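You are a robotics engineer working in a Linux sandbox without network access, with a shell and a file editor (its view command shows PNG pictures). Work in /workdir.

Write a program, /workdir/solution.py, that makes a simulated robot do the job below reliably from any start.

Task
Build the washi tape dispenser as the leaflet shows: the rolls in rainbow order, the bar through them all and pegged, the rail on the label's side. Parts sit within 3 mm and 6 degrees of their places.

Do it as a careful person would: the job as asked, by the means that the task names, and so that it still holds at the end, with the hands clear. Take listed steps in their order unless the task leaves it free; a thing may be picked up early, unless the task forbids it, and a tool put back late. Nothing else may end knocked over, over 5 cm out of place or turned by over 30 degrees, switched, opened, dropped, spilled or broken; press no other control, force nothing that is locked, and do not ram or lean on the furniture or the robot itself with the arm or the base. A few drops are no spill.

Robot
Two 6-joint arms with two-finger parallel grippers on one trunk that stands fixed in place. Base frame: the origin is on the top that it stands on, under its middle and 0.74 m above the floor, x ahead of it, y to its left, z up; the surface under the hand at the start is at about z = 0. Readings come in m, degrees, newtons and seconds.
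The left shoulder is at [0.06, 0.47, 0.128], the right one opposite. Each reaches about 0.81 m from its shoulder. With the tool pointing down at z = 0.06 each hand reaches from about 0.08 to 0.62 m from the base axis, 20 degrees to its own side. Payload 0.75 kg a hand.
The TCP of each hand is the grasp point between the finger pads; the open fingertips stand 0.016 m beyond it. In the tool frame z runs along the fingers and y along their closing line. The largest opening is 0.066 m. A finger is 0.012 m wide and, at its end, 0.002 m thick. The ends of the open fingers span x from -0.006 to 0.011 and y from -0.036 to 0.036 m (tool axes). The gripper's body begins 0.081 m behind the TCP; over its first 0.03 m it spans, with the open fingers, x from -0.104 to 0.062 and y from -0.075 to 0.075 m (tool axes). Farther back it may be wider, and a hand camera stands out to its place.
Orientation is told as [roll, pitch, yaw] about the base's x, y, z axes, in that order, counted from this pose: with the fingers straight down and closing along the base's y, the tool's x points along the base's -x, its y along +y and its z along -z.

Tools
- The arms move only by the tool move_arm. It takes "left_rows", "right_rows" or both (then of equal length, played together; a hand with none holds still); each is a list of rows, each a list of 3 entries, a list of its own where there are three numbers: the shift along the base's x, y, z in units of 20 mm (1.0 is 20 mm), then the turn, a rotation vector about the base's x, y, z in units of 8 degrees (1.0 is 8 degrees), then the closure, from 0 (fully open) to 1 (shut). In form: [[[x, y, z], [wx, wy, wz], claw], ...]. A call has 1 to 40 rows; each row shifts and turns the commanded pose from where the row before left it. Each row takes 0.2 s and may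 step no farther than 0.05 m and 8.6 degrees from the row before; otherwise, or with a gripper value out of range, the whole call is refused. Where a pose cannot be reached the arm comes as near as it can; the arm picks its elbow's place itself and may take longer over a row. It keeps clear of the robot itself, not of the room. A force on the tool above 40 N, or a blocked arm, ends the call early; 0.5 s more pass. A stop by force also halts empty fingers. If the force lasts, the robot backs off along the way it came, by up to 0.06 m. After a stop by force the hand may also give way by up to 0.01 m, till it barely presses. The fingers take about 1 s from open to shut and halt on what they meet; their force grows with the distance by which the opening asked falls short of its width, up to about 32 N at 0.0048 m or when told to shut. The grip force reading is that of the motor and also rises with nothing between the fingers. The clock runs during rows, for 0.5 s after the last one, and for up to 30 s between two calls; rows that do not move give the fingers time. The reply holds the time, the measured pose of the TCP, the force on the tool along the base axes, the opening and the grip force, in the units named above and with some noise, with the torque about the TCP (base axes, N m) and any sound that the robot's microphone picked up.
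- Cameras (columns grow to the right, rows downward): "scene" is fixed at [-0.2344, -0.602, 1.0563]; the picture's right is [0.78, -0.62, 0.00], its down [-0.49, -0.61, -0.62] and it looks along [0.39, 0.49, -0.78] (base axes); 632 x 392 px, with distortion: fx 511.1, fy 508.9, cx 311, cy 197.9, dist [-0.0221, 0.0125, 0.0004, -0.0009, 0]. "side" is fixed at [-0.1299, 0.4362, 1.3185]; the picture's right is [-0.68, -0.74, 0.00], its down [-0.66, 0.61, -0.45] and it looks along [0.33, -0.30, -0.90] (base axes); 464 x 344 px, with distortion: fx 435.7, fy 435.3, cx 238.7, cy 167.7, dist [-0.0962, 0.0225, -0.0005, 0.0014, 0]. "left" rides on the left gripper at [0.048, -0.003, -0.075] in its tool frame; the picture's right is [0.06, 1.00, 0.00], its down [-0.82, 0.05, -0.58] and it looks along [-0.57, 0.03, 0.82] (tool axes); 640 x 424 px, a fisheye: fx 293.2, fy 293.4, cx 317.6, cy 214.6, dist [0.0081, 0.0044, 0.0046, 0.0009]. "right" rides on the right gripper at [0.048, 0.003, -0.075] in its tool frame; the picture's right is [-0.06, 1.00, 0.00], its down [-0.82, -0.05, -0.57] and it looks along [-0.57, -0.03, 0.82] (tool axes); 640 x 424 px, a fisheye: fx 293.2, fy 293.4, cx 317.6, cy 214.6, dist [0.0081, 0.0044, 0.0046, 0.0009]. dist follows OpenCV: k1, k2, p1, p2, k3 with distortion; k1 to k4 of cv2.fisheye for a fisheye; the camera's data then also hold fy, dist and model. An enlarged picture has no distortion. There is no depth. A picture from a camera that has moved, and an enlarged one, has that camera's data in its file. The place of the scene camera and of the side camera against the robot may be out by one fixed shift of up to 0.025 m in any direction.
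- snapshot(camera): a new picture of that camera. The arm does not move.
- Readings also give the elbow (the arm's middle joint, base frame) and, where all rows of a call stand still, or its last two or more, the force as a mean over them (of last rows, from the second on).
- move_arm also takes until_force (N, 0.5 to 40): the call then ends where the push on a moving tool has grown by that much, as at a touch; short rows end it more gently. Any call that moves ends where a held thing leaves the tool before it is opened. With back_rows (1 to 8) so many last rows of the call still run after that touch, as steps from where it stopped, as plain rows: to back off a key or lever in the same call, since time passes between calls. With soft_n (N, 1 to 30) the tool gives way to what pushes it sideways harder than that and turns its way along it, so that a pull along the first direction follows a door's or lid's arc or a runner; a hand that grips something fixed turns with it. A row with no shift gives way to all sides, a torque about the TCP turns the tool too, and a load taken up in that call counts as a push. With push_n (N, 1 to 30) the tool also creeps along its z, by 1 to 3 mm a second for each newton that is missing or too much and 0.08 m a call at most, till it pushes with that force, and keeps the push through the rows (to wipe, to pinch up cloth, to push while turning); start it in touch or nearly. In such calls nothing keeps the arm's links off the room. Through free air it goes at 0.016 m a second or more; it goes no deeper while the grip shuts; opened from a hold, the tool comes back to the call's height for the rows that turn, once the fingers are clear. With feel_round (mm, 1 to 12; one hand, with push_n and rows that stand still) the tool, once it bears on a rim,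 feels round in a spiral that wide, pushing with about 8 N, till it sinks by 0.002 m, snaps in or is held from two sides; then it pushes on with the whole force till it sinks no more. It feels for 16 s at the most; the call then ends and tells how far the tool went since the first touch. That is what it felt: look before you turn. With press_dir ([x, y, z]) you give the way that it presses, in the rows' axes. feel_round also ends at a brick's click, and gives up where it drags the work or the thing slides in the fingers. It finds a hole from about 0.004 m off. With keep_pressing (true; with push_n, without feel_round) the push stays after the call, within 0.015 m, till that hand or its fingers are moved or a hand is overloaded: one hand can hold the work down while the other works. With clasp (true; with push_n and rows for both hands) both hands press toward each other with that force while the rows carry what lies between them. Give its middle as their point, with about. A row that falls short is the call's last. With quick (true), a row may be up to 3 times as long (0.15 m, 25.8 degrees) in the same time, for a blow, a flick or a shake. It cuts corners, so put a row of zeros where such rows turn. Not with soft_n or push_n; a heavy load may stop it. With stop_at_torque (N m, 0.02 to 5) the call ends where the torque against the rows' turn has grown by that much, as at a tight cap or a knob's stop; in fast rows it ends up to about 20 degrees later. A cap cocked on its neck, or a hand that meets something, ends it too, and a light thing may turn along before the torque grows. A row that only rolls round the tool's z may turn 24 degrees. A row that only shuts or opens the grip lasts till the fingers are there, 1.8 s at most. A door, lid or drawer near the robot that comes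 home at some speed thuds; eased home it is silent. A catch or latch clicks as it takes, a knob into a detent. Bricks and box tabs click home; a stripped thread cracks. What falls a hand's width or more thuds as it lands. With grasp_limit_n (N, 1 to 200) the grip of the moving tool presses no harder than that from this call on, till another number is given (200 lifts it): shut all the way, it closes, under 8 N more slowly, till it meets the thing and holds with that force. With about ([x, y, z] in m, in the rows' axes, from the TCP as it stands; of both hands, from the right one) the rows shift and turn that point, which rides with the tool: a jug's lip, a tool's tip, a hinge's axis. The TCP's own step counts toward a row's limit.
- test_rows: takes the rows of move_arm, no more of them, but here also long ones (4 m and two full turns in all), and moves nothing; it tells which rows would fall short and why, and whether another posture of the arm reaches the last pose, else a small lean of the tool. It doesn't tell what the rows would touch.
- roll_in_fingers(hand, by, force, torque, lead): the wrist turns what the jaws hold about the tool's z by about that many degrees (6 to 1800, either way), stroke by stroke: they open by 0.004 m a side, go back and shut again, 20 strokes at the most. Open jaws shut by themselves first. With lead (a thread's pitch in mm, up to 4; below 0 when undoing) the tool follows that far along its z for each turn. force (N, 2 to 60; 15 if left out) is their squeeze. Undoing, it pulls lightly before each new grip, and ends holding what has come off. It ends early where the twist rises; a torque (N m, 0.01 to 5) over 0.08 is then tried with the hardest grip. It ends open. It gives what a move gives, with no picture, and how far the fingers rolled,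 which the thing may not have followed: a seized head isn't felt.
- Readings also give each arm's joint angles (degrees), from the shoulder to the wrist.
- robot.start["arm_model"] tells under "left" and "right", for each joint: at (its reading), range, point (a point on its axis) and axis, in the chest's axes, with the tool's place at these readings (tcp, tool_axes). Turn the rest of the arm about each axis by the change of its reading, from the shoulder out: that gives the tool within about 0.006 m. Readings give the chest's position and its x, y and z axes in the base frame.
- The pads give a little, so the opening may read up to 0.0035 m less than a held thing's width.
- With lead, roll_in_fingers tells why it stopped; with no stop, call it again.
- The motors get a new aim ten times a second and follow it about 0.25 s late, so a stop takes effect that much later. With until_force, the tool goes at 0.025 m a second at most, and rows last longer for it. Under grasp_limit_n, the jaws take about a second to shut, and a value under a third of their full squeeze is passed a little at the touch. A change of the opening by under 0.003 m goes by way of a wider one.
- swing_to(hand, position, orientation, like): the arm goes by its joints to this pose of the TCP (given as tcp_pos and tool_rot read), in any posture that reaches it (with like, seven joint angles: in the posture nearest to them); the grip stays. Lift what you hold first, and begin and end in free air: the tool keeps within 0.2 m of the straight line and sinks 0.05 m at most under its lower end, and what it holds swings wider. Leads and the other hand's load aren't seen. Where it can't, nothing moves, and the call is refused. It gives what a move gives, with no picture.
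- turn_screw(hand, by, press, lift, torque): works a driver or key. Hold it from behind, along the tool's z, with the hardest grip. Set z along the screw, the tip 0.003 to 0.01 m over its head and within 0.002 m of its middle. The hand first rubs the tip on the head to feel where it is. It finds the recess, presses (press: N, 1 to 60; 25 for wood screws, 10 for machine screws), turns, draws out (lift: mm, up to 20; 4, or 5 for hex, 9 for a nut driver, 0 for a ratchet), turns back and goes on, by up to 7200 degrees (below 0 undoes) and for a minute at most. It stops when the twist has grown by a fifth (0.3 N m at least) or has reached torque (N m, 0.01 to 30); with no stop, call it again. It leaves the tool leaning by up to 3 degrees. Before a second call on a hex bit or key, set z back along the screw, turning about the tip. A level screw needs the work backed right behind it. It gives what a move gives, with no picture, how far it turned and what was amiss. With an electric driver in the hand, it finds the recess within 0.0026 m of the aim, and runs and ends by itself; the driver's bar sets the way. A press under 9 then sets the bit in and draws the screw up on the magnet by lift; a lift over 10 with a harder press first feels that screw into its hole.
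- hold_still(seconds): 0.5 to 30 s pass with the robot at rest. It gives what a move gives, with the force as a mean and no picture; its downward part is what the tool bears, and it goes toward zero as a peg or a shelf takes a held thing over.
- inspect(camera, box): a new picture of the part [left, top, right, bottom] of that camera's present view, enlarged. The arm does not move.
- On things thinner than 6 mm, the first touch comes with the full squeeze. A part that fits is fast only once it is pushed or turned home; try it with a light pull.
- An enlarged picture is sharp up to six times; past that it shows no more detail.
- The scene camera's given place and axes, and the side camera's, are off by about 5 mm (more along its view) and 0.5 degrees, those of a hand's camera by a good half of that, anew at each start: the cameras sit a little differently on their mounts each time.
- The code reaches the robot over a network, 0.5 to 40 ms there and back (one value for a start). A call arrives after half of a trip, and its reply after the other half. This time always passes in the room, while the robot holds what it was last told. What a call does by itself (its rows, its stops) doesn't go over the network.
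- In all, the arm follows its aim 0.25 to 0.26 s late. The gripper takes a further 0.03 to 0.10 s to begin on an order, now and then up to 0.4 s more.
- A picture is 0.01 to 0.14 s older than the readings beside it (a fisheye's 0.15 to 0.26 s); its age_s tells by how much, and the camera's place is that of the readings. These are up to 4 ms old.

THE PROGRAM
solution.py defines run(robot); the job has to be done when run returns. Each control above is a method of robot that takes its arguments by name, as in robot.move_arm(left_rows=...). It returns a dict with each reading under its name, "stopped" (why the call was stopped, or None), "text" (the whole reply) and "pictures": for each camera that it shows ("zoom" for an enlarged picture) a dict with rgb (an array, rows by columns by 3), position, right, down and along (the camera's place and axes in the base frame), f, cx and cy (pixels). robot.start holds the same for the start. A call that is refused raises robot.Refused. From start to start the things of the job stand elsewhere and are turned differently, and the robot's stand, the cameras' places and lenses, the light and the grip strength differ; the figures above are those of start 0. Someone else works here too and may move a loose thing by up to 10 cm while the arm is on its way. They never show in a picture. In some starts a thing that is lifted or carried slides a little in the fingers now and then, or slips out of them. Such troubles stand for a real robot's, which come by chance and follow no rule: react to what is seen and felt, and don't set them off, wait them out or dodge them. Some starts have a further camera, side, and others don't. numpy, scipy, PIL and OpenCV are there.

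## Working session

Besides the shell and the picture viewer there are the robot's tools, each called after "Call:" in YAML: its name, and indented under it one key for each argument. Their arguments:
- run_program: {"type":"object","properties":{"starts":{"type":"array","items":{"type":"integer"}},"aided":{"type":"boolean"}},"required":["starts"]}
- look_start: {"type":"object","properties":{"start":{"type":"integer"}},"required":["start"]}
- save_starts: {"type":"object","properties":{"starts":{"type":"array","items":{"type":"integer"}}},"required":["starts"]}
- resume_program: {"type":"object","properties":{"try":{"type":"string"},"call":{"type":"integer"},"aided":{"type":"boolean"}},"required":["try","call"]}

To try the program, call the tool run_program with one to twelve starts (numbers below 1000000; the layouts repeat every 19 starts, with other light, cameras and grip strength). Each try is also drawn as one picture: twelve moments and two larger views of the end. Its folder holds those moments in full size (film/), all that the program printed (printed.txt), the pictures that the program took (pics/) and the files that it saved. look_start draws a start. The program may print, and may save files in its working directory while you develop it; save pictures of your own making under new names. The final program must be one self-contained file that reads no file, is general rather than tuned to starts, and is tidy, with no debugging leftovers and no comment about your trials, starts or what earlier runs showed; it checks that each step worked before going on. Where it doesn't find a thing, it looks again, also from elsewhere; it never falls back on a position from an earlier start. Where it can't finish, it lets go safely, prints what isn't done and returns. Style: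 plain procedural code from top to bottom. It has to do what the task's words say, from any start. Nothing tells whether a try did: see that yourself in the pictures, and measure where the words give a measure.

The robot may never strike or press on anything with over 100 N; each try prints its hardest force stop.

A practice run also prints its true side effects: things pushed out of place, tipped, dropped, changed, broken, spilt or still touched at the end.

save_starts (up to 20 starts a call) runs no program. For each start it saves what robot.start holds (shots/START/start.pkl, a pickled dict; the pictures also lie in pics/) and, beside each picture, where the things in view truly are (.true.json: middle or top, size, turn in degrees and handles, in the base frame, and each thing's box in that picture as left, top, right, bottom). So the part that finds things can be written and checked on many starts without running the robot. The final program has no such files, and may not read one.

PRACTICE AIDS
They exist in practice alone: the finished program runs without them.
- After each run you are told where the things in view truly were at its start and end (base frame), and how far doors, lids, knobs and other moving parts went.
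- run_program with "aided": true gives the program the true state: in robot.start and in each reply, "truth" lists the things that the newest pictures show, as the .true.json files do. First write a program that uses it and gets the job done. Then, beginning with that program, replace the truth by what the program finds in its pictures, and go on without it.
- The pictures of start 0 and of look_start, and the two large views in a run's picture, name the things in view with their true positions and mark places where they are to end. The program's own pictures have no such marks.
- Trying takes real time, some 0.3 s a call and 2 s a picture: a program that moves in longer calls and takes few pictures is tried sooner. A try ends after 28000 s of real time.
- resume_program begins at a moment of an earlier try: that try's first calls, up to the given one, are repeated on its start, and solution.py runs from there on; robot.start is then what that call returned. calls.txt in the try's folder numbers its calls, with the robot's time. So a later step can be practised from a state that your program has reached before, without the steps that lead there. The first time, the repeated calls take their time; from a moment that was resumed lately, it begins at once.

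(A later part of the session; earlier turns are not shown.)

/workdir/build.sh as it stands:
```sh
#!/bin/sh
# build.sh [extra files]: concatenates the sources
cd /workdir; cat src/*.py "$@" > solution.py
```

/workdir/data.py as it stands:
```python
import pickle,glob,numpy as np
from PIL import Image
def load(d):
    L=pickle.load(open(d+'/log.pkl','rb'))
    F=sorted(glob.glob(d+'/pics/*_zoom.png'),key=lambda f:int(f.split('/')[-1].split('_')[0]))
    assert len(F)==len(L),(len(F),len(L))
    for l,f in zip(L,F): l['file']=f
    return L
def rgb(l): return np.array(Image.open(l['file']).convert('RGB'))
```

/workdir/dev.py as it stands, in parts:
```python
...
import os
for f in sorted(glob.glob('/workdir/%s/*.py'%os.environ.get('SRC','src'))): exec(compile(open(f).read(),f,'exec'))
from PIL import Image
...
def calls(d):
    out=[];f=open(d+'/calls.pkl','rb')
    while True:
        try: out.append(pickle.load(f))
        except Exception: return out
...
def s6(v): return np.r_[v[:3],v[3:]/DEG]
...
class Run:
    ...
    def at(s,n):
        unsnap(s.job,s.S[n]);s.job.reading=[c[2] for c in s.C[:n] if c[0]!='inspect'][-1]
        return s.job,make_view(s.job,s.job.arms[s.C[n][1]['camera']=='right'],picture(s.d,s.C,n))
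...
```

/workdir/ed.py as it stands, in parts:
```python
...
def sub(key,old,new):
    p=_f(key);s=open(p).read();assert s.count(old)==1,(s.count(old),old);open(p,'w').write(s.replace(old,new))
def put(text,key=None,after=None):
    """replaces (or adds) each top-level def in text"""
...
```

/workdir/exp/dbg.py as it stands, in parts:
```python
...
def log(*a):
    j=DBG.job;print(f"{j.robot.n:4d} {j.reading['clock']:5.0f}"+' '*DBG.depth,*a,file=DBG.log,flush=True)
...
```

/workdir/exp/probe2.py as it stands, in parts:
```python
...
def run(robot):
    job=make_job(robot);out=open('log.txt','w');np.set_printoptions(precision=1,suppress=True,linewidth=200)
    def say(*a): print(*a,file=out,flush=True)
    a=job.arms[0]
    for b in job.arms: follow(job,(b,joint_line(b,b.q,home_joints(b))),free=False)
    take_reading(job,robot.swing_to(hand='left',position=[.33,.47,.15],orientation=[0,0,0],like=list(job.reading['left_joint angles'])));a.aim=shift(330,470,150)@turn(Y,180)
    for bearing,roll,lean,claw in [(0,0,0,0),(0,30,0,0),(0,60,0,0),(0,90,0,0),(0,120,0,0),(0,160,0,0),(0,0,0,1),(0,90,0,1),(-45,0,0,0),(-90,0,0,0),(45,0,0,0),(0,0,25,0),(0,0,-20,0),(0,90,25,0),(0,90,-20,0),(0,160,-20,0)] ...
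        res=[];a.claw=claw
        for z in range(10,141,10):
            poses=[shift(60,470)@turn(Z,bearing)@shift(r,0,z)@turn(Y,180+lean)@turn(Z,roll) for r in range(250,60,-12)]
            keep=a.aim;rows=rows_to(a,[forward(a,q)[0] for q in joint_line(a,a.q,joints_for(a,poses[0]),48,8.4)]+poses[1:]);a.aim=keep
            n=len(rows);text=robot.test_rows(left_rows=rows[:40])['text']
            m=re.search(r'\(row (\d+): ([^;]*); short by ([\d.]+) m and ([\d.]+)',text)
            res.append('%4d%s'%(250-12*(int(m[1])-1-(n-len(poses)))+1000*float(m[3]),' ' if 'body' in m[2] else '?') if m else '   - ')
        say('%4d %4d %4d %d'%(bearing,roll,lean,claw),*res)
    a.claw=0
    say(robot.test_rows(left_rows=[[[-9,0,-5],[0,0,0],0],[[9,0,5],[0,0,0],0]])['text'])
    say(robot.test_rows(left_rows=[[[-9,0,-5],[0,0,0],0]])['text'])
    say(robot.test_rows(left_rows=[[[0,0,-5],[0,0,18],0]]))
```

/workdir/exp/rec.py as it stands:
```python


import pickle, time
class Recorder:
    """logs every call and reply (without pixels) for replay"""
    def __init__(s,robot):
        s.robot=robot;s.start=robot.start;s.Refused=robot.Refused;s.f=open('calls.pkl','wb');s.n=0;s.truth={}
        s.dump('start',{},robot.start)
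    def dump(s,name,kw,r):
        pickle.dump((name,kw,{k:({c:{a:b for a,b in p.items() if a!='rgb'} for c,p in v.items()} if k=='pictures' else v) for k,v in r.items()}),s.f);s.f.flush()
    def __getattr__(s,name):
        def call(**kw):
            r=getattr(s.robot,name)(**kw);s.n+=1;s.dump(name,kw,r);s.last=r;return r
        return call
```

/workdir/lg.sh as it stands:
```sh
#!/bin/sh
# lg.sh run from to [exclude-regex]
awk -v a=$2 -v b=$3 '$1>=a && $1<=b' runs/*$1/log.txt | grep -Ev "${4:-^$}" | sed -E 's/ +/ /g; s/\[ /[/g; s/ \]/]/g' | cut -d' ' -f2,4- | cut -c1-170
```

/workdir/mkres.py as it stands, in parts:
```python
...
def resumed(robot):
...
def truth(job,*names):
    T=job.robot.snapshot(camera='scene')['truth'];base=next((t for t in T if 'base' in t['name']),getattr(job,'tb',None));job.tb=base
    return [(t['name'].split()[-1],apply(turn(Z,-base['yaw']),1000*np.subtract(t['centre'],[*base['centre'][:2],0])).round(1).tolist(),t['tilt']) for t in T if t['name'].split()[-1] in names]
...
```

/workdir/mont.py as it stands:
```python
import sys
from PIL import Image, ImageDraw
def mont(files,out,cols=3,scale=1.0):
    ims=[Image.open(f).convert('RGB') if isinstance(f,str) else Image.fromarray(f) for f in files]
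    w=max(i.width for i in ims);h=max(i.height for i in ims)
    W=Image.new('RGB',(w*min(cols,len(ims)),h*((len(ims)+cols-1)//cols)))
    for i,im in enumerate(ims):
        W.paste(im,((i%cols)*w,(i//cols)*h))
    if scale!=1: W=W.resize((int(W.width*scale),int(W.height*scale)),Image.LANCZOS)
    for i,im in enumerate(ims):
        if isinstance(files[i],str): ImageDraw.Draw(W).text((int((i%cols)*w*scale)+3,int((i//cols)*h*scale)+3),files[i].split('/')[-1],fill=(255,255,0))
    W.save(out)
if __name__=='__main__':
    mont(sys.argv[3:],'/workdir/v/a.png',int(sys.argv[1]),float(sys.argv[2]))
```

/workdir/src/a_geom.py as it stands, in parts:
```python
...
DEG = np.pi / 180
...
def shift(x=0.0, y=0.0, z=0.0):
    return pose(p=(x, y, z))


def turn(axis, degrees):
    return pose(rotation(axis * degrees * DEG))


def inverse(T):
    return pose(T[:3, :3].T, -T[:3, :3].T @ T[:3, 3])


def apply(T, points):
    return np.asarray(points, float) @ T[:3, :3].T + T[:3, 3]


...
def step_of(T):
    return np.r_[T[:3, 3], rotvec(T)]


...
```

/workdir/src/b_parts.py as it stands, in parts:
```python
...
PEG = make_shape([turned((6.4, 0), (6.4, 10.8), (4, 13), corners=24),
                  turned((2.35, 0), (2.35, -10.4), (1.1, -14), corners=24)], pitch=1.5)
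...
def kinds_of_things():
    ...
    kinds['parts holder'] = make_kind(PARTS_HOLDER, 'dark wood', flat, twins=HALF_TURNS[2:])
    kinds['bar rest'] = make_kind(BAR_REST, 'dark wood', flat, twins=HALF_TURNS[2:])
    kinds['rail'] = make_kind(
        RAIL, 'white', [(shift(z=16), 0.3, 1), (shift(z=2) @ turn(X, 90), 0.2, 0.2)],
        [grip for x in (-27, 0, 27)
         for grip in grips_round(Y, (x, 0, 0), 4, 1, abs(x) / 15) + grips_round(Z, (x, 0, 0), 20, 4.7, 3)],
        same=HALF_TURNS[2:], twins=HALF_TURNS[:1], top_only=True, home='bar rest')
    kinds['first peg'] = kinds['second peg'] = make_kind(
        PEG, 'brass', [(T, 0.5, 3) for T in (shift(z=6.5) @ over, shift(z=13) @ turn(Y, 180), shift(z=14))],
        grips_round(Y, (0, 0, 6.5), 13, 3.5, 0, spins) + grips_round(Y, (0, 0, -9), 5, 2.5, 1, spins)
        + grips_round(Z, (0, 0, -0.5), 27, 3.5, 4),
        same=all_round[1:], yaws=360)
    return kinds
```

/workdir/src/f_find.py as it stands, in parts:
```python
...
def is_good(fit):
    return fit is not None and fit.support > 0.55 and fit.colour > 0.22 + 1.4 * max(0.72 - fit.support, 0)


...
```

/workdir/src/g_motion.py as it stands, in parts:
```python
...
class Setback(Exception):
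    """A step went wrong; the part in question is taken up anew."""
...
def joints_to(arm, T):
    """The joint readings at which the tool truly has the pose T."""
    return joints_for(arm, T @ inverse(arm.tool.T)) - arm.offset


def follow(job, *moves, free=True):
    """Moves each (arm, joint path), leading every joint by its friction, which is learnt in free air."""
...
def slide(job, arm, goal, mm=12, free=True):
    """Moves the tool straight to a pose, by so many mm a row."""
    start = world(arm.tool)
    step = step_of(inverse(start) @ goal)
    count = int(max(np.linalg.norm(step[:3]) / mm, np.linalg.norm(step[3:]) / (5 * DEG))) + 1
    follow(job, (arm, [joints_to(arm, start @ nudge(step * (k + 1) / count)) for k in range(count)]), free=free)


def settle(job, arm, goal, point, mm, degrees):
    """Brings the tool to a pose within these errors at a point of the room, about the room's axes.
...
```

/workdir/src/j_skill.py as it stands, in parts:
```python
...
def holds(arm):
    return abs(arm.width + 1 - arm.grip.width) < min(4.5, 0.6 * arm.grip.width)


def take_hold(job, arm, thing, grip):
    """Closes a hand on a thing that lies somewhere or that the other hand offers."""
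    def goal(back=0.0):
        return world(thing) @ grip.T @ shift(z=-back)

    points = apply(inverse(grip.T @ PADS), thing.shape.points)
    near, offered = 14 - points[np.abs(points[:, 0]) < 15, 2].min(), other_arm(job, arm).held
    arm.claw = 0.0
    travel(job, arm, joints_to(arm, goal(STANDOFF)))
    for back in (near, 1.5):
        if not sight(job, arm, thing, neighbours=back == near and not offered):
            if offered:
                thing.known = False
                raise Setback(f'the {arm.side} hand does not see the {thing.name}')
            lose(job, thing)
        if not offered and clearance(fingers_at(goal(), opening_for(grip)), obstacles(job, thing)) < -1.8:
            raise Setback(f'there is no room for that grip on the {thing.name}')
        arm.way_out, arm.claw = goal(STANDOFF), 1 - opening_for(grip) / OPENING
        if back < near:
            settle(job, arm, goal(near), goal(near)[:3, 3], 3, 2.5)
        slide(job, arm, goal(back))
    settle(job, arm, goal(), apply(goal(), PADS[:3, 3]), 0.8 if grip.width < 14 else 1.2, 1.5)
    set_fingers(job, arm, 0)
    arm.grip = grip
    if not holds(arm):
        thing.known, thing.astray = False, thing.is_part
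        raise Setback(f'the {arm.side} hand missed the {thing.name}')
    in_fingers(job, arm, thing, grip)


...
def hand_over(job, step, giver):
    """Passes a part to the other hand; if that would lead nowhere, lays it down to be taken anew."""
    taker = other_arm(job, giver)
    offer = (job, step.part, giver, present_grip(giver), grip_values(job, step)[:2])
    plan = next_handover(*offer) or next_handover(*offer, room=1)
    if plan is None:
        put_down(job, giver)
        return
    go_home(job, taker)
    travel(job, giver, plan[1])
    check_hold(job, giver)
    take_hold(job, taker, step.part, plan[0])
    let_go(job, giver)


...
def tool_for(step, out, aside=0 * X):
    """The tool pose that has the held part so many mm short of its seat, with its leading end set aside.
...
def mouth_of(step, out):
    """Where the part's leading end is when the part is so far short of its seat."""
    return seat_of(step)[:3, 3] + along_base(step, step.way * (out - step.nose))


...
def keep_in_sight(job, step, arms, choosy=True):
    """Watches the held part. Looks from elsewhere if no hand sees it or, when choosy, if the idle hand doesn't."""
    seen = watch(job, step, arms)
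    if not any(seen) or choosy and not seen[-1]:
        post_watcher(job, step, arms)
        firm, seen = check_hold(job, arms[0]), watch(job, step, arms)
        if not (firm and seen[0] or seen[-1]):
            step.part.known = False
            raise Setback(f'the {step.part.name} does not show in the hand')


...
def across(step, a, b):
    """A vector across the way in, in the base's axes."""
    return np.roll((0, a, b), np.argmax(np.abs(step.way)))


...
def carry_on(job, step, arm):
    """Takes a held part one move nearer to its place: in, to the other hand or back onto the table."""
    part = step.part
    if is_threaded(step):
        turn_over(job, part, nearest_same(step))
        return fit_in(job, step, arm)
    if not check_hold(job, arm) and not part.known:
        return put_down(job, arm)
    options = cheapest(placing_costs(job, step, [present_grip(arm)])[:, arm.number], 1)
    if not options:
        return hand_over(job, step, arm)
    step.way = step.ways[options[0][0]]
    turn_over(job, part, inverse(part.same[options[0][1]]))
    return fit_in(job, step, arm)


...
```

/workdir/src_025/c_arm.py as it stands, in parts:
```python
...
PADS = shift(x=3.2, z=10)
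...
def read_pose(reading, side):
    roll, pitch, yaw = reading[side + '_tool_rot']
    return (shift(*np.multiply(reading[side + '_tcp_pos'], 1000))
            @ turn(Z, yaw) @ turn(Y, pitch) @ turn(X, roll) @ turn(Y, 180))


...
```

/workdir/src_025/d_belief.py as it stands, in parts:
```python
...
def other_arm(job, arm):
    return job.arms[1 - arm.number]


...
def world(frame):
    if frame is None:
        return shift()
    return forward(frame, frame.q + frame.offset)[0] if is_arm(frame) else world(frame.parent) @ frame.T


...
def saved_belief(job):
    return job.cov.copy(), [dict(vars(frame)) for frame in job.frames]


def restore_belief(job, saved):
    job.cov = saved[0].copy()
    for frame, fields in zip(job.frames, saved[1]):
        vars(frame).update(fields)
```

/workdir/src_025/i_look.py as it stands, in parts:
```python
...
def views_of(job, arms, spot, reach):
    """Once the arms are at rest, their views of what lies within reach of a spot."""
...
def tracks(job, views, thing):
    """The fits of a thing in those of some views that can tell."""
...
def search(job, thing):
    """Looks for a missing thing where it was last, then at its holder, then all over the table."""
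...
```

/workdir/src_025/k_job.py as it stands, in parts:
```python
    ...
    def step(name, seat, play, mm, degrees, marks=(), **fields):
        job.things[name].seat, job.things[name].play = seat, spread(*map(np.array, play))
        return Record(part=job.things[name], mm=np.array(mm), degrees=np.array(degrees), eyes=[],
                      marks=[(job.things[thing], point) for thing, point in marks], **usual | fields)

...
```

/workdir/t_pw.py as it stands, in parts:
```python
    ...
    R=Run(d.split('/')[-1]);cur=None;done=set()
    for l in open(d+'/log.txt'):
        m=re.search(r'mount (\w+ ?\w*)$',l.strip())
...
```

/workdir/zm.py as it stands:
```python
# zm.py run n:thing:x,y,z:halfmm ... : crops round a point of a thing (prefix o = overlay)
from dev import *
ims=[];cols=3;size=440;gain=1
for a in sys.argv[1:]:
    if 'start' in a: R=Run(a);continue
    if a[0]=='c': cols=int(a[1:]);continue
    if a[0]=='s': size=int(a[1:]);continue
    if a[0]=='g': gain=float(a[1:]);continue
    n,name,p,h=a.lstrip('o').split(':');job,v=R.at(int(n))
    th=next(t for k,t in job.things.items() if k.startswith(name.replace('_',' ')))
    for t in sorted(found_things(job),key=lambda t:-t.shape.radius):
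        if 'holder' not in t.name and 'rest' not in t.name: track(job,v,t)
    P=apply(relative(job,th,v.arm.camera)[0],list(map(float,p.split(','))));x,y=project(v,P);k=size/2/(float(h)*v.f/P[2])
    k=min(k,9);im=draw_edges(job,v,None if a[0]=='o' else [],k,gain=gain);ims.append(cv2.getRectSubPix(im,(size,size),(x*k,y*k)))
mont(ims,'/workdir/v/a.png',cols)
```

```bash
cd /workdir && cat > /tmp/e.py <<'E'
import sys;sys.path.insert(0,'/workdir')
from ed import *
put('''
def check_hold(job, arm, viewer):
    """Sees by the viewer's camera how a part lies in a hand, for it may have slid or swung; the hand's own camera
    tells a swing only of a long part. Says whether it showed."""
    part, views = arm.held, views_of(job, [viewer], apply(world(viewer.tool), 40 * Z), 70)
    if not holds(arm):
        raise Setback(f'the {part.name} is not in the {arm.side} hand')
    before, fits = saved_belief(job), tracks(job, views, part)
    most, best = sum(fit.support * is_good(fit) for fit in fits), saved_belief(job)
    for swing in range(-84, 85, 14) if fits and most < 0.72 and (part.shape.radius > 35 or viewer is not arm) else []:
        restore_belief(job, before)
        part.T = PADS @ turn(Y, swing) @ inverse(PADS) @ part.T
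        for fit in tracks(job, views, part):
            if is_good(fit) and fit.support > max(most, 0.78) and fit.length > part.shape.radius:
                most, best = fit.support, saved_belief(job)
    restore_belief(job, best)
    return most > 0.68
''')
sub('j_','check_hold(job, giver)','check_hold(job, giver, giver)')
sub('j_','check_hold(job, arms[0]),','check_hold(job, arms[0], arms[0]),')
sub('j_','if not check_hold(job, arm) and','if not check_hold(job, arm, arm) and')
sub('j_','''                thing.known = False
                raise Setback(f'the {arm.side} hand does not see the {thing.name}')''','''                thing.known = check_hold(job, other_arm(job, arm), arm)
                raise Setback(f'the {arm.side} hand does not see the {thing.name} as it was offered')''')
sub('b_','''        PEG, 'brass', [(T, 0.5, 3) for T in (shift(z=6.5) @ over, shift(z=13) @ turn(Y, 180), shift(z=14))],
''','''        PEG, 'brass', [(shift(z=z) @ turn(Y, tilt), 0.5, 3) for z, tilt in ((6.5, 90), (13, 180), (13, 144), (14, 0))]
        + [(shift(z=11) @ turn(Y, tilt), 4, 15) for tilt in (50, 120)],
''')
E
python3 /tmp/e.py; cat > t_sw.py <<'E'
from dev import *
import dev
R=Run(sys.argv[1]);job,v=R.at(int(sys.argv[2]));dev.views_of=lambda *a:[v];arm=next(a for a in job.arms if a.held);T0=arm.held.T
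_t=dev.tracks
def tr(j,V,p):
    s=step_of(inverse(PADS)@p.T@inverse(T0)@PADS)[4]/DEG;f=_t(j,V,p);print('%.0f'%s,[('s%.2f c%.2f L%.0f'%(x.support,x.colour,x.length)) for x in f],s6(step_of(inverse(PADS)@p.T@inverse(T0)@PADS)).round(1));return f
dev.tracks=tr
print(check_hold(job,arm,v.arm),np.degrees(np.arccos(world(arm.held)[2,2])))
E
./py t_sw.py 025_start93 511
cat > t_pt.py <<'E'
from dev import *
import re
for d in sorted(glob.glob('runs/02[0-5]_*')):
    try: C=calls(d);L=open(d+'/log.txt').readlines()
    except Exception: continue
    for i,l in enumerate(L):
        if re.search(r'take_hold \w+ \w+ peg pad',l):
            e=next((k for k in L[i+1:] if 'take_hold ->' in k or 'SETBACK' in k),None)
            if e and 'width' in e and float(e.split()[5])<6:
                n=int(e.split()[0]);side=l.split()[3];o=[]
                for c in C[n:n+8]:
                    r=c[2]
                    if side+'_tcp_pos' not in r: continue
                    P=[t for t in r.get('truth') or [] if 'peg' in t['name'] and np.linalg.norm(np.subtract(t['centre'],r[side+'_tcp_pos']))<0.05]
                    o+=[P[0]['tilt']] if P else []
                print(d[5:],n,re.search(r'pad.*?y\[',l).group(0)[:-2],o)
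E
./py t_pt.py
```

```text
0 ['s0.18 c0.20 L41'] [ 0. -0.  0.  0.  0.  0.]
-84 [] [  0.  -0.  -0.  -0. -84.  -0.]
-70 [] [  0.  -0.  -0.  -0. -70.  -0.]
-56 [] [  0.  -0.  -0.  -0. -56.  -0.]
-42 ['s0.16 c0.02 L39'] [  0.  -0.   0.  -0. -42.  -0.]
-28 ['s0.14 c0.06 L49'] [ -0.  -0.   0.  -0. -28.  -0.]
-14 ['s0.17 c0.05 L44'] [  0.  -0.  -0.  -0. -14.  -0.]
0 ['s0.18 c0.20 L41'] [ 0. -0.  0.  0.  0.  0.]
14 ['s0.22 c0.32 L46'] [-0. -0.  0.  0. 14.  0.]
28 ['s0.49 c0.53 L51'] [-0. -0. -0.  0. 28. -0.]
42 ['s0.88 c0.84 L57'] [-0.6  0.   3.2 -0.3 61.9 -0.1]
56 ['s0.84 c0.82 L58'] [-0.1  0.   2.1 -0.4 61.1 -0.7]
70 ['s0.87 c0.82 L58'] [-0.2  0.   1.6 -0.2 68.6 -0.2]
84 ['s0.73 c0.84 L60'] [-0.4  0.   1.5 -0.7 79.5 -0.5]
True 108.60987682999435
022_start42 544 pad[ 2.4  0.  -9.6] z[-1.   0.   0.3]  [90, 90, 90, 58, 58, 58]
022_start42 2423 pad[ 2.5  0.  -9. ] z[-1.  0. -0.]  [90, 90, 90, 37, 37, 37]
022_start43 699 pad[ 2.5  0.  -9. ] z[-1.  0. -0.]  [90, 90, 90, 37, 37, 37]
022_start44 625 pad[  0.3   1.2 -11.2] z[-0.1 -0.5  0.9]  [134, 134, 134, 134, 133, 89, 89]
022_start44 779 pad[  0.3   1.2 -11.2] z[-0.1 -0.5  0.9]  [96, 96, 96, 96, 96, 89, 89]
024_start57 608 pad[ 2.5  0.  -9. ] z[-1.  0. -0.]  [89, 89, 89, 45, 45, 45]
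024_start58 591 pad[ 2.4  0.  -9.6] z[-1.   0.   0.3]  [90, 90, 90, 83, 83, 83]
024_start59 629 pad[ -0.5  -1.7 -10.8] z[0.2 0.7 0.7]  [110, 110, 110, 110, 110, 84, 84]
024_start59 965 pad[  0.5   1.7 -10.8] z[-0.2 -0.7  0.7]  [84, 84, 84, 84, 84, 85, 85]
024_start61 576 pad[ 2.4  0.  -9.6] z[-1.   0.   0.3]  [89, 90, 90, 59, 59, 59]
024_start61 676 pad[ 2.5  0.  -9. ] z[-1.  0. -0.]  [89, 89, 89, 36, 36, 36]
024_start62 508 pad[ 2.5  0.  -9. ] z[-1.  0. -0.]  [89, 88, 88, 36, 36, 36]
024_start62 592 pad[ 2.5  0.  -9. ] z[-1.  0. -0.]  [90, 89, 89, 36, 36, 36]
024_start66 602 pad[ -0.   -1.8 -10.8] z[0.  0.7 0.7]  [93, 93, 93, 92, 92, 77, 77]
024_start67 626 pad[ 2.5  0.  -9. ] z[-1.  0. -0.]  [90, 90, 90, 37, 37, 37]
024_start67 715 pad[ 2.5  0.  -9. ] z[-1.  0. -0.]  [90, 90, 90, 91, 91, 91]
024_start69 655 pad[ -1.2   0.  -11.2] z[0.5 0.  0.9]  [139, 139, 139, 139, 139, 90, 90]
024_start69 743 pad[ 2.5  0.  -9. ] z[-1.  0. -0.]  [90, 90, 90, 37, 37, 37]
024_start74 642 pad[ 2.4  0.  -9.6] z[-1.   0.   0.3]  [90, 90, 90, 66, 66, 66]
024_start74 730 pad[ 2.5  0.  -9. ] z[-1.  0. -0.]  [90, 90, 90, 52, 52, 51]
025_start64 729 pad[ 2.5  0.  -9. ] z[-1.  0. -0.]  [90, 90, 90, 36, 36, 36]
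025_start65 600 pad[ 2.5  0.  -9. ] z[-1.  0. -0.]  [89, 89, 89, 46, 46, 46]
025_start65 683 pad[ 2.5  0.  -9. ] z[-1.  0. -0.]  [90, 90, 90, 44, 44, 44]
025_start68 692 pad[ 2.5  0.  -9. ] z[-1.  0. -0.]  [89, 89, 89, 37, 37, 37]
025_start70 581 pad[ 2.5  0.  -9. ] z[-1.  0. -0.]  [89, 88, 88, 37, 37, 37]
025_start71 624 pad[ 2.5  0.  -9. ] z[-1.  0. -0.]  [90, 90, 90, 36, 36, 37]
025_start72 588 pad[ 2.5  0.  -9. ] z[-1.  0. -0.]  [89, 90, 90, 44, 44, 44]
025_start72 675 pad[ 2.5  0.  -9. ] z[-1.  0. -0.]  [89, 89, 89, 35, 35, 35]
025_start75 601 pad[ 2.5  0.  -9. ] z[-1.  0. -0.]  [90, 90, 90, 37, 37, 37]
025_start78 574 pad[ -0.9   1.5 -10.8] z[ 0.4 -0.6  0.7]  [145, 145, 145, 145, 145, 83, 83]
025_start88 635 pad[ -1.2   0.  -11.2] z[0.5 0.  0.9]  [144, 144, 144, 144, 144, 88, 88]
025_start88 746 pad[ 2.5  0.  -9. ] z[-1.  0. -0.]  [89, 89, 89, 38, 38, 38]
025_start93 502 pad[ 2.5  0.  -9. ] z[-1.  0. -0.]  [89, 153, 153, 109, 109, 109]
```

```bash
cd /workdir && cat pushes.py; ./py pushes.py 025 rail | cut -c1-170
```

```text
# pushes.py runglob part : believed nose offsets after first pushes
import sys,glob,re,numpy as np
nose={'cheek':28,'roll':0,'peg':14,'rail':10,'bar':0}[sys.argv[2]];O={'True':[],'False':[]}
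for d in sorted(glob.glob(f'/workdir/runs/{sys.argv[1]}*')):
    name=''
    for l in open(d+'/log.txt'):
        w=l.split()
        if len(w)<4: continue
        if w[2]=='mount' and w[3]!='->': name=' '.join(w[3:])
        if w[2]=='watch': o=np.array(re.search(r'\[(.*?)\]',l).group(1).split(),float)
        if w[2]=='gives_way' and sys.argv[2] in name:
            O[w[4]].append(f"{d.split('start')[1]}{name[0]}({o[0]-nose*np.radians(o[4]):.1f} {o[1]+nose*np.radians(o[3]):.1f} {o[2]:.1f} y{o[5]:.1f} {w[5]}>{w[6]})")
for k,v in O.items(): print(k,len(v),*v)
True 30 64r(-1.0 0.8 5.4 y-0.0 2>5.7) 64r(-1.1 0.9 2.6 y0.1 2>2.8) 64r(-1.1 1.0 0.3 y0.1 -3>0.5) 65r(-0.2 1.1 2.0 y-0.2 2>4.4) 65r(0.3 -0.2 -0.7 y0.0 -3>-0.2) 68r(-1.0 0.
False 13 64r(-1.9 2.9 15.1 y-0.1 2>17.9) 64r(-1.9 1.5 2.8 y0.2 -3>5.7) 68r(-3.5 0.1 5.0 y0.2 -3>5.3) 68r(-1.5 1.5 7.6 y-0.1 2>14.9) 68r(-1.6 1.1 5.9 y0.5 -3>6.2) 68r(-1.2
```

```bash
cd /workdir && ./lg.sh 025_start68 759 1110 'see |slide|settle' | cut -c1-130 | grep -v "wiggle" | awk '/watch ->/{last=$0; next} {if(last)print last; last=""; print}' | head -70; cat rel.py
```

```text
759 look_over -> 
0 cheek True [-0.1 0.2 -0.2 0.1 -0.2 -0.1]
0 cheek True [0.1 0. -0.3 -0. -0.3 -0.1]
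0 roll True [-0.3 0.5 -0.2 0. 3.3 0.]
0 roll True [0.1 -0.4 -0.1 0.2 0. -0.]
0 roll True [-0.3 1. 0.4 -0.4 -1.1 0.]
0 roll True [-0.3 -0.1 0.1 0.3 0. 0.]
0 roll True [-0.2 0.9 -0.3 -0.5 0.4 -0.]
0 roll True [-0.2 0.1 -0. -0.2 -0.4 0.]
0 True [0.4 0.3 0.1 0.7 -0. 0.4]
0 peg True [-0.3 0.5 -0.1 -0.2 0.3 -0.]
0 peg True [-0.1 -0.2 -0.1 -0.3 0.1 -0.] 
759 centre_bar [np.float64(0.1), np.float64(0.3)]
759 centre_bar -> [np.float64(0.1), np.float64(0.3)] 
759 mount rail
765 grip_values -> [inf 0.4 6.1 inf inf 10.2] 
765 first_grip -> 
766 take_hold right rail pad[0. 0. 1.] z[0. 0. -1.] y[0. -1. 0.] q[64.7 18.6 110.9 2.1 49.3 -30.8]
777 take_hold -> width 2.4 
780 check_hold -> w2.4 off[0.5 -0. 0.8 -0. 5.8 0.2] 
780 fit_in right pad[0.4 0. 1.9] z[0.1 -0. -1.] y[-0. 1. -0.] q[33.2 24.5 91.7 -3.7 64.2 105.6]
782 post_watcher -> [-187.9 -110.4 108.8] 
785 watch -> [-0.3 0.7 62.7 -0.1 -6.1 -0.4] 
786 pass_gate 11
799 watch -> [-1. 0.1 5.3 -0.3 -0.1 0.2] 
799 gives_way -> True 2 5.4 [0. 0. 0.] 
808 watch -> [-3.5 0.1 5. 0.2 -0.2 0.2] 
808 gives_way -> False -3 5.3 [0. 0. 0.] 
810 post_watcher -> [-187.6 114. 107.4] 
832 watch -> [-0.6 1.4 7.6 0.5 5.3 -0.1] 
832 gives_way -> False 2 14.9 [0. 0. 0.] 
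854 watch -> [-2. 0.6 5.9 0.4 -0.3 0.6] 
854 gives_way -> True 2 6.2 [0. -0.6 0.] 
863 watch -> [-1.6 1. 5.9 0.7 -0.2 0.5] 
863 gives_way -> False -3 6.2 [0. -0.6 0.] 
885 watch -> [-1.2 3.8 13.9 1.7 0.1 -0.3] 
885 gives_way -> False 2 14.1 [0. 0.6 0.] 
907 watch -> [-0.9 2.1 9.9 1.1 3.7 -0.6] 
907 gives_way -> False 2 15.1 [0.6 0. 0.] 
923 watch -> [-1.3 1.1 3.5 0.1 -2. 0.1] 
923 gives_way -> True 2 6.3 [-0.6 0. 0.] 
932 watch -> [-1.8 1.3 3.6 0.8 -2. 0.1] 
932 gives_way -> False -3 6.5 [-0.6 0. 0.] 
949 watch -> [-0.7 1.2 5.8 0.4 0.2 0.2] 
949 gives_way -> True 2 6.0 [0. -1.2 0.] 
958 watch -> [-0.7 1.1 5.9 1.1 0.2 0.1] 
958 gives_way -> False -3 6.1 [0. -1.2 0.] 
960 post_watcher -> [-189.9 109.4 110.5] 
976 watch -> [-2.2 1.4 5.7 0.1 -0.1 0.5] 
976 gives_way -> True 2 5.9 [0. 0. 0.] 
985 watch -> [-0.9 1.4 5.8 1. 0.2 0.3] 
985 gives_way -> False -3 6.2 [0. 0. 0.] 
985 SETBACK the rail does not go in
991 mount rail
993 check_hold -> w2.4 off[1.4 -0. 0.2 -9.5 0.8 -179.6] 
993 fit_in right pad[1.4 0. 1.4] z[0.1 0. -1.] y[-0. 1. 0.] q[33.8 24.7 91.5 -4.8 64. 107.]
995 post_watcher -> [-188.1 -113.1 111.9] 
998 watch -> [-2.7 1.1 60.2 1.5 0.6 0.1] 
1340 11
1343 -> [1. -0.9 16.2 -0.3 -0.4 -0.2] 
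1349 -> [-0.3 -0.5 15.2 -0.6 0.2 0.2] 
1355 -> [-1.6 -0.2 5. 0. -0. 0.3] 
1355 -> True 2 5.1 [0. 0. 0.] 
1357 5.1
1365 -> 5.3 
1366 -> [0.2 -0.1 5.1 0.7 -0. 0.1] 
1366 5.2
1374 -> 5.4 
1376 -> [-0.2 -0.2 5. 0.5 0.1 -0.] 
1376 -> False -3 5.2 [0. 0. 0.] 
# rel.py run name a b : truth of a thing in the base's frame over calls
from dev import *
R=Run(sys.argv[1]);last=None;base=None
for i,(n,kw,r) in enumerate(R.C):
    T=r.get('truth') or []
    base=next((t for t in T if 'base' in t['name']),base)
    if not int(sys.argv[3])<=i<=int(sys.argv[4]): continue
    o=[(apply(turn(Z,-base['yaw']),1000*np.subtract(t['centre'],[*base['centre'][:2],0])).round(1).tolist(),t['tilt']) for t in T if sys.argv[2] in t['name']]
    if o and o!=last: print(i,*o,end=' | ')
    last=o or last
```

```bash
cd /workdir && cat > t_rl.py <<'E'
from dev import *
R=Run(sys.argv[1]);last=None
for i,(n,kw,r) in enumerate(R.C):
    T=r.get('truth') or []
    if not int(sys.argv[2])<=i<=int(sys.argv[3]): continue
    base=next((t for t in T if 'base' in t['name']),None);rail=[t for t in T if 'rail' in t['name']]
    if not base or not rail or rail[0]['centre'][2]>0.076: continue
    f=lambda t:'%s t%s'%(apply(turn(Z,-base['yaw']),1000*np.subtract(t['centre'],[*base['centre'][:2],0])).round(1),t['tilt'])
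    o=' '.join(f(t) for t in T if 'cheek' in t['name'] or 'rail' in t['name'])+' base%s'%(base['centre'][:2]+[base['yaw']])
    if o!=last: print(i,n[:4],len(kw.get('right_rows',kw.get('left_rows',[]))),o)
    last=o
E
./py t_rl.py 025_start68 790 1100 | cut -c1-140 | head -50; ./py zm.py c4 s330 025_start68 "o808:first cheek:0,-22,26:16" "o808:second cheek:0,-22,26:16" "o807:first cheek:0,-22,26:16" "o807:second cheek:0,-22,26:16"  "o863:first cheek:0,-22,26:16" "o863:second cheek:0,-22,26:16" "o985:first cheek:0,-22,26:16" "o985:second cheek:0,-22,26:16"
```

```text
796 move 5 [-66.7  -0.3  37. ] t1 [65.8  0.6 37. ] t1 [ -0.2 -22.1  68. ] t1 base[0.42, -0.255, -71.0]
800 move 4 [-66.7  -0.3  37. ] t2 [64.8  0.9 37. ] t2 [ -0.2 -22.1  68. ] t1 base[0.42, -0.255, -71.0]
801 move 38 [-67.7   0.   37. ] t4 [64.8  0.9 37. ] t4 [ -1.2 -21.8  68. ] t2 base[0.42, -0.255, -71.0]
806 hold 0 [-67.7   0.   37. ] t4 [64.8  0.9 37. ] t4 [ -2.1 -21.5  68. ] t2 base[0.42, -0.255, -71.0]
824 move 5 [-66.4   0.7  37. ] t2 [64.8  0.9 37. ] t1 [  0.1 -21.2  69. ] t6 base[0.42, -0.255, -71.0]
825 move 38 [-66.4   0.7  37. ] t1 [67.1  1.2 37. ] t2 [  2.3 -20.9  69. ] t6 base[0.42, -0.255, -71.0]
829 move 38 [-67.4   1.   37. ] t3 [64.8  0.9 37. ] t1 [  0.1 -21.2  69. ] t6 base[0.42, -0.255, -71.0]
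851 move 5 [-67.4   1.   37. ] t3 [64.8  0.9 37. ] t3 [ -1.2 -21.8  68. ] t3 base[0.42, -0.255, -71.0]
855 move 4 [-67.4   1.   37. ] t4 [64.8  0.9 37. ] t4 [ -2.1 -21.5  67. ] t3 base[0.42, -0.255, -71.0]
856 move 38 [-67.4   1.   37. ] t3 [64.8  0.9 37. ] t4 [ -2.1 -21.5  68. ] t3 base[0.42, -0.255, -71.0]
857 hold 0 [-67.4   1.   37. ] t4 [64.8  0.9 37. ] t4 [ -2.1 -21.5  68. ] t3 base[0.42, -0.255, -71.0]
860 move 38 [-67.7   0.   37. ] t4 [64.5 -0.  37. ] t4 [ -2.4 -22.4  68. ] t3 base[0.421, -0.255, -71.0]
861 hold 0 [-67.7   0.   37. ] t4 [64.5 -0.  37. ] t4 [ -2.4 -22.4  68. ] t2 base[0.421, -0.255, -71.0]
862 insp 0 [-67.7   0.   37. ] t4 [63.6  0.3 37. ] t4 [ -2.4 -22.4  68. ] t2 base[0.421, -0.255, -71.0]
864 move 3 [-66.4   0.7  37. ] t0 [65.8  0.6 37. ] t0 [ -1.5 -22.8  76. ] t2 base[0.421, -0.255, -71.0]
865 hold 0 [-66.4   0.7  37. ] t0 [65.8  0.6 37. ] t0 [ -1.2 -21.8  76. ] t2 base[0.421, -0.255, -71.0]
877 move 5 [-67.7   0.   37. ] t3 [64.8  0.9 37. ] t3 [ -1.5 -19.6  75. ] t3 base[0.421, -0.255, -71.0]
878 move 38 [-67.7   0.   37. ] t3 [64.8  0.9 37. ] t3 [ -1.1 -18.6  76. ] t3 base[0.421, -0.255, -71.0]
882 move 38 [-67.7   0.   37. ] t4 [63.9  1.3 37. ] t4 [ -2.4 -19.3  75. ] t3 base[0.421, -0.255, -71.0]
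899 move 5 [-67.7   0.   37. ] t3 [64.8  0.9 37. ] t2 [  0.1 -21.2  71. ] t4 base[0.421, -0.255, -71.0]
900 move 38 [-67.7   0.   37. ] t2 [64.8  0.9 37. ] t2 [  0.1 -21.2  71. ] t4 base[0.421, -0.255, -71.0]
904 move 38 [-67.7   0.   37. ] t3 [64.8  0.9 37. ] t3 [ -0.8 -20.9  71. ] t4 base[0.421, -0.255, -71.0]
905 hold 0 [-67.7   0.   37. ] t3 [63.9  1.3 37. ] t3 [ -0.8 -20.9  71. ] t4 base[0.421, -0.255, -71.0]
920 move 5 [-66.4   0.7  37. ] t0 [65.8  0.6 37. ] t1 [  0.1 -21.2  66. ] t2 base[0.421, -0.255, -71.0]
924 move 3 [-66.4   0.7  37. ] t2 [64.8  0.9 37. ] t3 [ -2.1 -21.5  65. ] t3 base[0.421, -0.255, -71.0]
925 move 38 [-66.4   0.7  37. ] t0 [66.1  1.6 37. ] t1 [  0.1 -21.2  66. ] t3 base[0.421, -0.255, -71.0]
926 hold 0 [-66.4   0.7  37. ] t0 [65.2  1.9 37. ] t1 [  0.1 -21.2  66. ] t3 base[0.421, -0.255, -71.0]
929 move 38 [-66.4   0.7  37. ] t2 [64.8  0.9 37. ] t3 [ -1.2 -21.8  65. ] t3 base[0.421, -0.254, -71.0]
946 move 5 [-65.5   0.3  37. ] t1 [66.1  1.6 37. ] t1 [  1.1 -21.5  68. ] t1 base[0.421, -0.254, -71.0]
947 hold 0 [-66.4   0.7  37. ] t2 [66.1  1.6 37. ] t2 [  1.1 -21.5  68. ] t1 base[0.421, -0.254, -71.0]
950 move 4 [-66.4   0.7  37. ] t4 [64.8  0.9 37. ] t3 [ -0.8 -20.9  67. ] t1 base[0.421, -0.254, -71.0]
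951 move 38 [-66.4   0.7  37. ] t3 [65.8  0.6 37. ] t3 [  0.1 -21.2  68. ] t1 base[0.421, -0.254, -71.0]
952 hold 0 [-66.4   0.7  37. ] t3 [65.8  0.6 37. ] t3 [  0.1 -21.2  68. ] t2 base[0.421, -0.254, -71.0]
955 move 38 [-66.7  -0.3  37. ] t4 [64.5 -0.  37. ] t4 [ -1.5 -22.8  68. ] t1 base[0.422, -0.254, -71.0]
973 move 5 [-66.7  -0.3  37. ] t3 [65.8  0.6 37. ] t3 [ -0.2 -22.1  68. ] t0 base[0.422, -0.254, -71.0]
974 hold 0 [-66.7  -0.3  37. ] t3 [64.5 -0.  37. ] t3 [ -1.2 -21.8  68. ] t0 base[0.422, -0.254, -71.0]
977 move 4 [-66.7  -0.3  37. ] t4 [64.5 -0.  37. ] t4 [ -1.2 -21.8  67. ] t1 base[0.422, -0.254, -71.0]
978 move 38 [-66.7  -0.3  37. ] t2 [65.8  0.6 37. ] t2 [ -0.2 -22.1  68. ] t1 base[0.422, -0.254, -71.0]
982 move 38 [-66.7  -0.3  37. ] t4 [64.8  0.9 37. ] t4 [ -1.2 -21.8  68. ] t1 base[0.422, -0.254, -71.0]
1017 move 5 [-66.7  -0.3  37. ] t3 [65.8  0.6 37. ] t3 [ -0.2 -22.1  68. ] t1 base[0.422, -0.254, -71.0]
1021 move 4 [-66.7  -0.3  37. ] t4 [64.8  0.9 37. ] t3 [ -1.2 -21.8  67. ] t1 base[0.422, -0.254, -71.0]
1022 move 38 [-66.7  -0.3  37. ] t3 [65.8  0.6 37. ] t3 [ -0.2 -22.1  68. ] t1 base[0.422, -0.254, -71.0]
1023 hold 0 [-66.7  -0.3  37. ] t3 [64.8  0.9 37. ] t3 [ -0.2 -22.1  68. ] t1 base[0.422, -0.254, -71.0]
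1026 move 38 [-67.7   0.   37. ] t4 [64.8  0.9 37. ] t4 [ -1.2 -21.8  68. ] t1 base[0.422, -0.254, -71.0]
1048 move 5 [-66.7  -0.3  37. ] t2 [65.8  0.6 37. ] t2 [  0.4 -23.4  68. ] t1 base[0.422, -0.254, -71.0]
1049 hold 0 [-66.7  -0.3  37. ] t3 [64.8  0.9 37. ] t3 [ -0.2 -22.1  68. ] t1 base[0.422, -0.254, -71.0]
1052 move 4 [-67.7   0.   37. ] t4 [64.8  0.9 37. ] t4 [ -1.2 -21.8  67. ] t2 base[0.422, -0.254, -71.0]
1053 move 38 [-66.4   0.7  37. ] t3 [64.8  0.9 37. ] t3 [  0.1 -21.2  68. ] t1 base[0.422, -0.254, -71.0]
1057 move 38 [-67.7   0.   37. ] t4 [64.5 -0.  37. ] t4 [ -1.2 -21.8  68. ] t1 base[0.423, -0.254, -71.0]
1084 move 5 [-66.1  -1.6  37. ] t1 [65.5 -0.3 37. ] t0 [  0.1 -24.4  67. ] t4 base[0.423, -0.254, -71.0]
```

View /workdir/v/a.png

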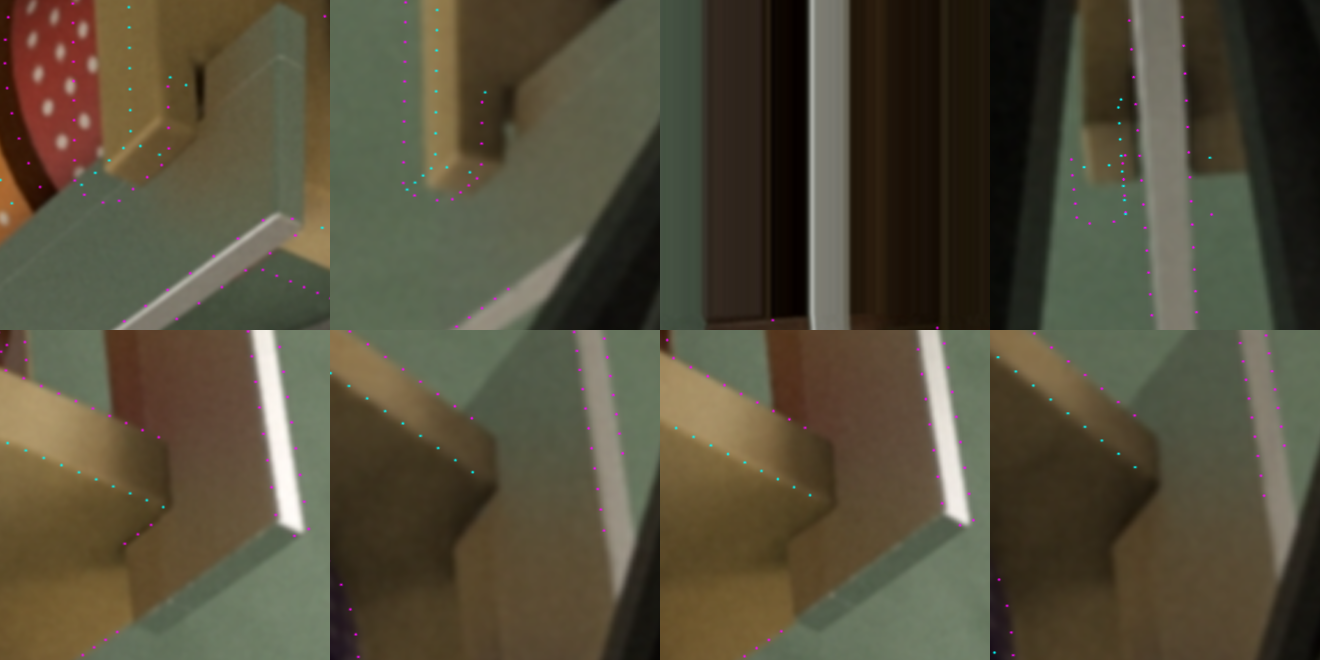

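```bash
cd /workdir && ./py mkres.py 025_start68 785 >/dev/null; cat > exp/x1.py <<'E'


def wig(job, step, arm, out, aside, sway, fx, against=0.8):
    part, tools = step.part, []
    bent = (world(part) - tool_for(step, out, aside) @ part.T)[:3, 3] @ world(step.base)[:3, :3]
    aside = aside - np.clip(against * bent, -3, 3) * across(step, 1, 1)
    for t in np.linspace(0, np.pi, 37):
        a, b, twist = np.sin(t) * np.multiply(sway, (np.cos(fx * t), np.sin(12 * t), np.sin(7 * t)))
        tools.append(tool_for(step, out, aside + across(step, a, b)) @ part.T @ turn(Z, twist) @ inverse(part.T))
    follow(job, (arm, [joints_to(arm, T) for T in tools]), free=False)


def run(robot):
    job,steps=resumed(robot);step=steps[-1];arm=next(a for a in job.arms if a.held);arms=[arm,other_arm(job,arm)]
    for s in steps[:-1]: s.part.seated=True
    V=dict(A=(-3,(5.5,2,1.5),12),B=(-3,(10,2,1.5),6),C=(2,(8,2,1.5),6),D=(2,(8,2,1.5),12),E=(0,(9,2,1.5),4))
    out={k:[] for k in V}
    def z():
        r=truth(job,'rail');return '%.0f'%r[0][1][2] if r else '?'
    try:
      for dx in (1.5,-2,2.5,-3,1):
        for k,(o,sway,fx) in V.items():
            aside=dx*X
            slide(job,arm,tool_for(step,16,aside),6,free=False);keep_in_sight(job,step,arms,False)
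            settle(job,arm,tool_for(step,16,aside),mouth_of(step,16),step.mm,step.degrees)
            slide(job,arm,tool_for(step,2,aside),4,free=False);a=z()
            if a in('62','63','64'): out[k].append('in');continue
            if o<2: slide(job,arm,tool_for(step,o,aside),4,free=False)
            wig(job,step,arm,o,aside,sway,fx)
            slide(job,arm,tool_for(step,-3,aside),4,free=False)
            out[k].append(a+'>'+z())
    except Exception: print(traceback.format_exc()[-600:])
    for k in V: print(k,*out[k])
    print(job.tb['centre'],job.tb['yaw'])
E
./build.sh exp/rec.py exp/dbg.py exp/res.py exp/x1.py; sed -n 783,788p runs/025_start68/calls.txt | cut -c1-80
```

```text
783 1043.4 s hold_still
784 1043.5 s inspect
785 1043.5 s inspect
786 1045.3 s move_arm
787 1046.8 s move_arm
788 1047.8 s hold_still
```

Call:
resume_program:
  try: "025_start68"
  call: 785
  aided: true

```text
start 68: the program ran to its end; ended at 1490 s after 321 calls; force stops 0; side effects: wd rail is still touched; picture: runs/026_start68/film.png
truly, at the start (base frame, m): dispenser base middle [0.418, -0.257, 0.015], turned -69.0 degrees; dotted tape roll middle [0.154, 0.188, 0.029], turned 165.0 degrees; dotted tape roll middle [0.192, 0.333, 0.029], turned 165.0 degrees; dotted tape roll middle [0.129, 0.091, 0.029], turned 165.0 degrees; dotted tape roll middle [0.167, 0.236, 0.029], turned 165.0 degrees; dotted tape roll middle [0.142, 0.139, 0.029], turned 165.0 degrees; dotted tape roll middle [0.18, 0.285, 0.029], turned 165.0 degrees; end cheek middle [0.359, 0.368, 0.035], turned -89.0 degrees; lock peg middle [0.438, 0.004, 0.006], turned -115.0 degrees; end cheek middle [0.361, 0.313, 0.035], turned -89.0 degrees; lock peg middle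 [0.425, 0.117, 0.006], turned 175.0 degrees; spindle bar middle [0.149, -0.175, 0.018], turned -85.0 degrees; notched rail middle [0.201, -0.171, 0.016], turned -85.0 degrees; bar rest middle [0.175, -0.173, 0.007], turned -85.0 degrees; parts holder middle [0.361, 0.293, 0.011], turned -89.0 degrees; roll holder middle [0.16, 0.212, 0.007], turned -105.0 degrees
truly, at the end (base frame, m): dispenser base middle [0.424, -0.253, 0.015], turned -71.0 degrees; dotted tape roll middle [0.409, -0.208, 0.033], turned -160.0 degrees; dotted tape roll middle [0.414, -0.226, 0.033], turned 19.0 degrees; dotted tape roll middle [0.422, -0.244, 0.033], turned -161.0 degrees; dotted tape roll middle [0.427, -0.263, 0.033], turned 19.0 degrees; dotted tape roll middle [0.434, -0.28, 0.033], turned -160.0 degrees; dotted tape roll middle [0.44, -0.299, 0.033], turned -161.0 degrees; end cheek middle [0.402, -0.19, 0.037], turned -71.0 degrees; lock peg middle [0.397, -0.177, 0.041], turned -55.0 degrees; end cheek middle [0.446, -0.314, 0.037], turned -71.0 degrees; lock peg middle [0.45, -0.327, 0.041], turned -55.0 degrees; spindle bar middle [0.424, -0.252, 0.038], turned -70.0 degrees; notched rail middle [0.406, -0.259, 0.075], turned 109.0 degrees; bar rest middle [0.175, -0.173, 0.007], turned -85.0 degrees; leaflet middle [0.609, -0.052, 0.133], turned -89.0 degrees; roll holder middle [0.161, 0.212, 0.007], turned -104.0 degrees
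A 68>67 67>63 76>76 76>76 71>71
B 68>68 67>67 75>76 76>76 75>75
C 68>68 67>65 76>76 72>72 75>72
D 71>71 73>71 76>76 68>68 68>68
E 71>71 73>73 75>75 76>76 75>75
[0.424, -0.253, 0.015] -71.0
```

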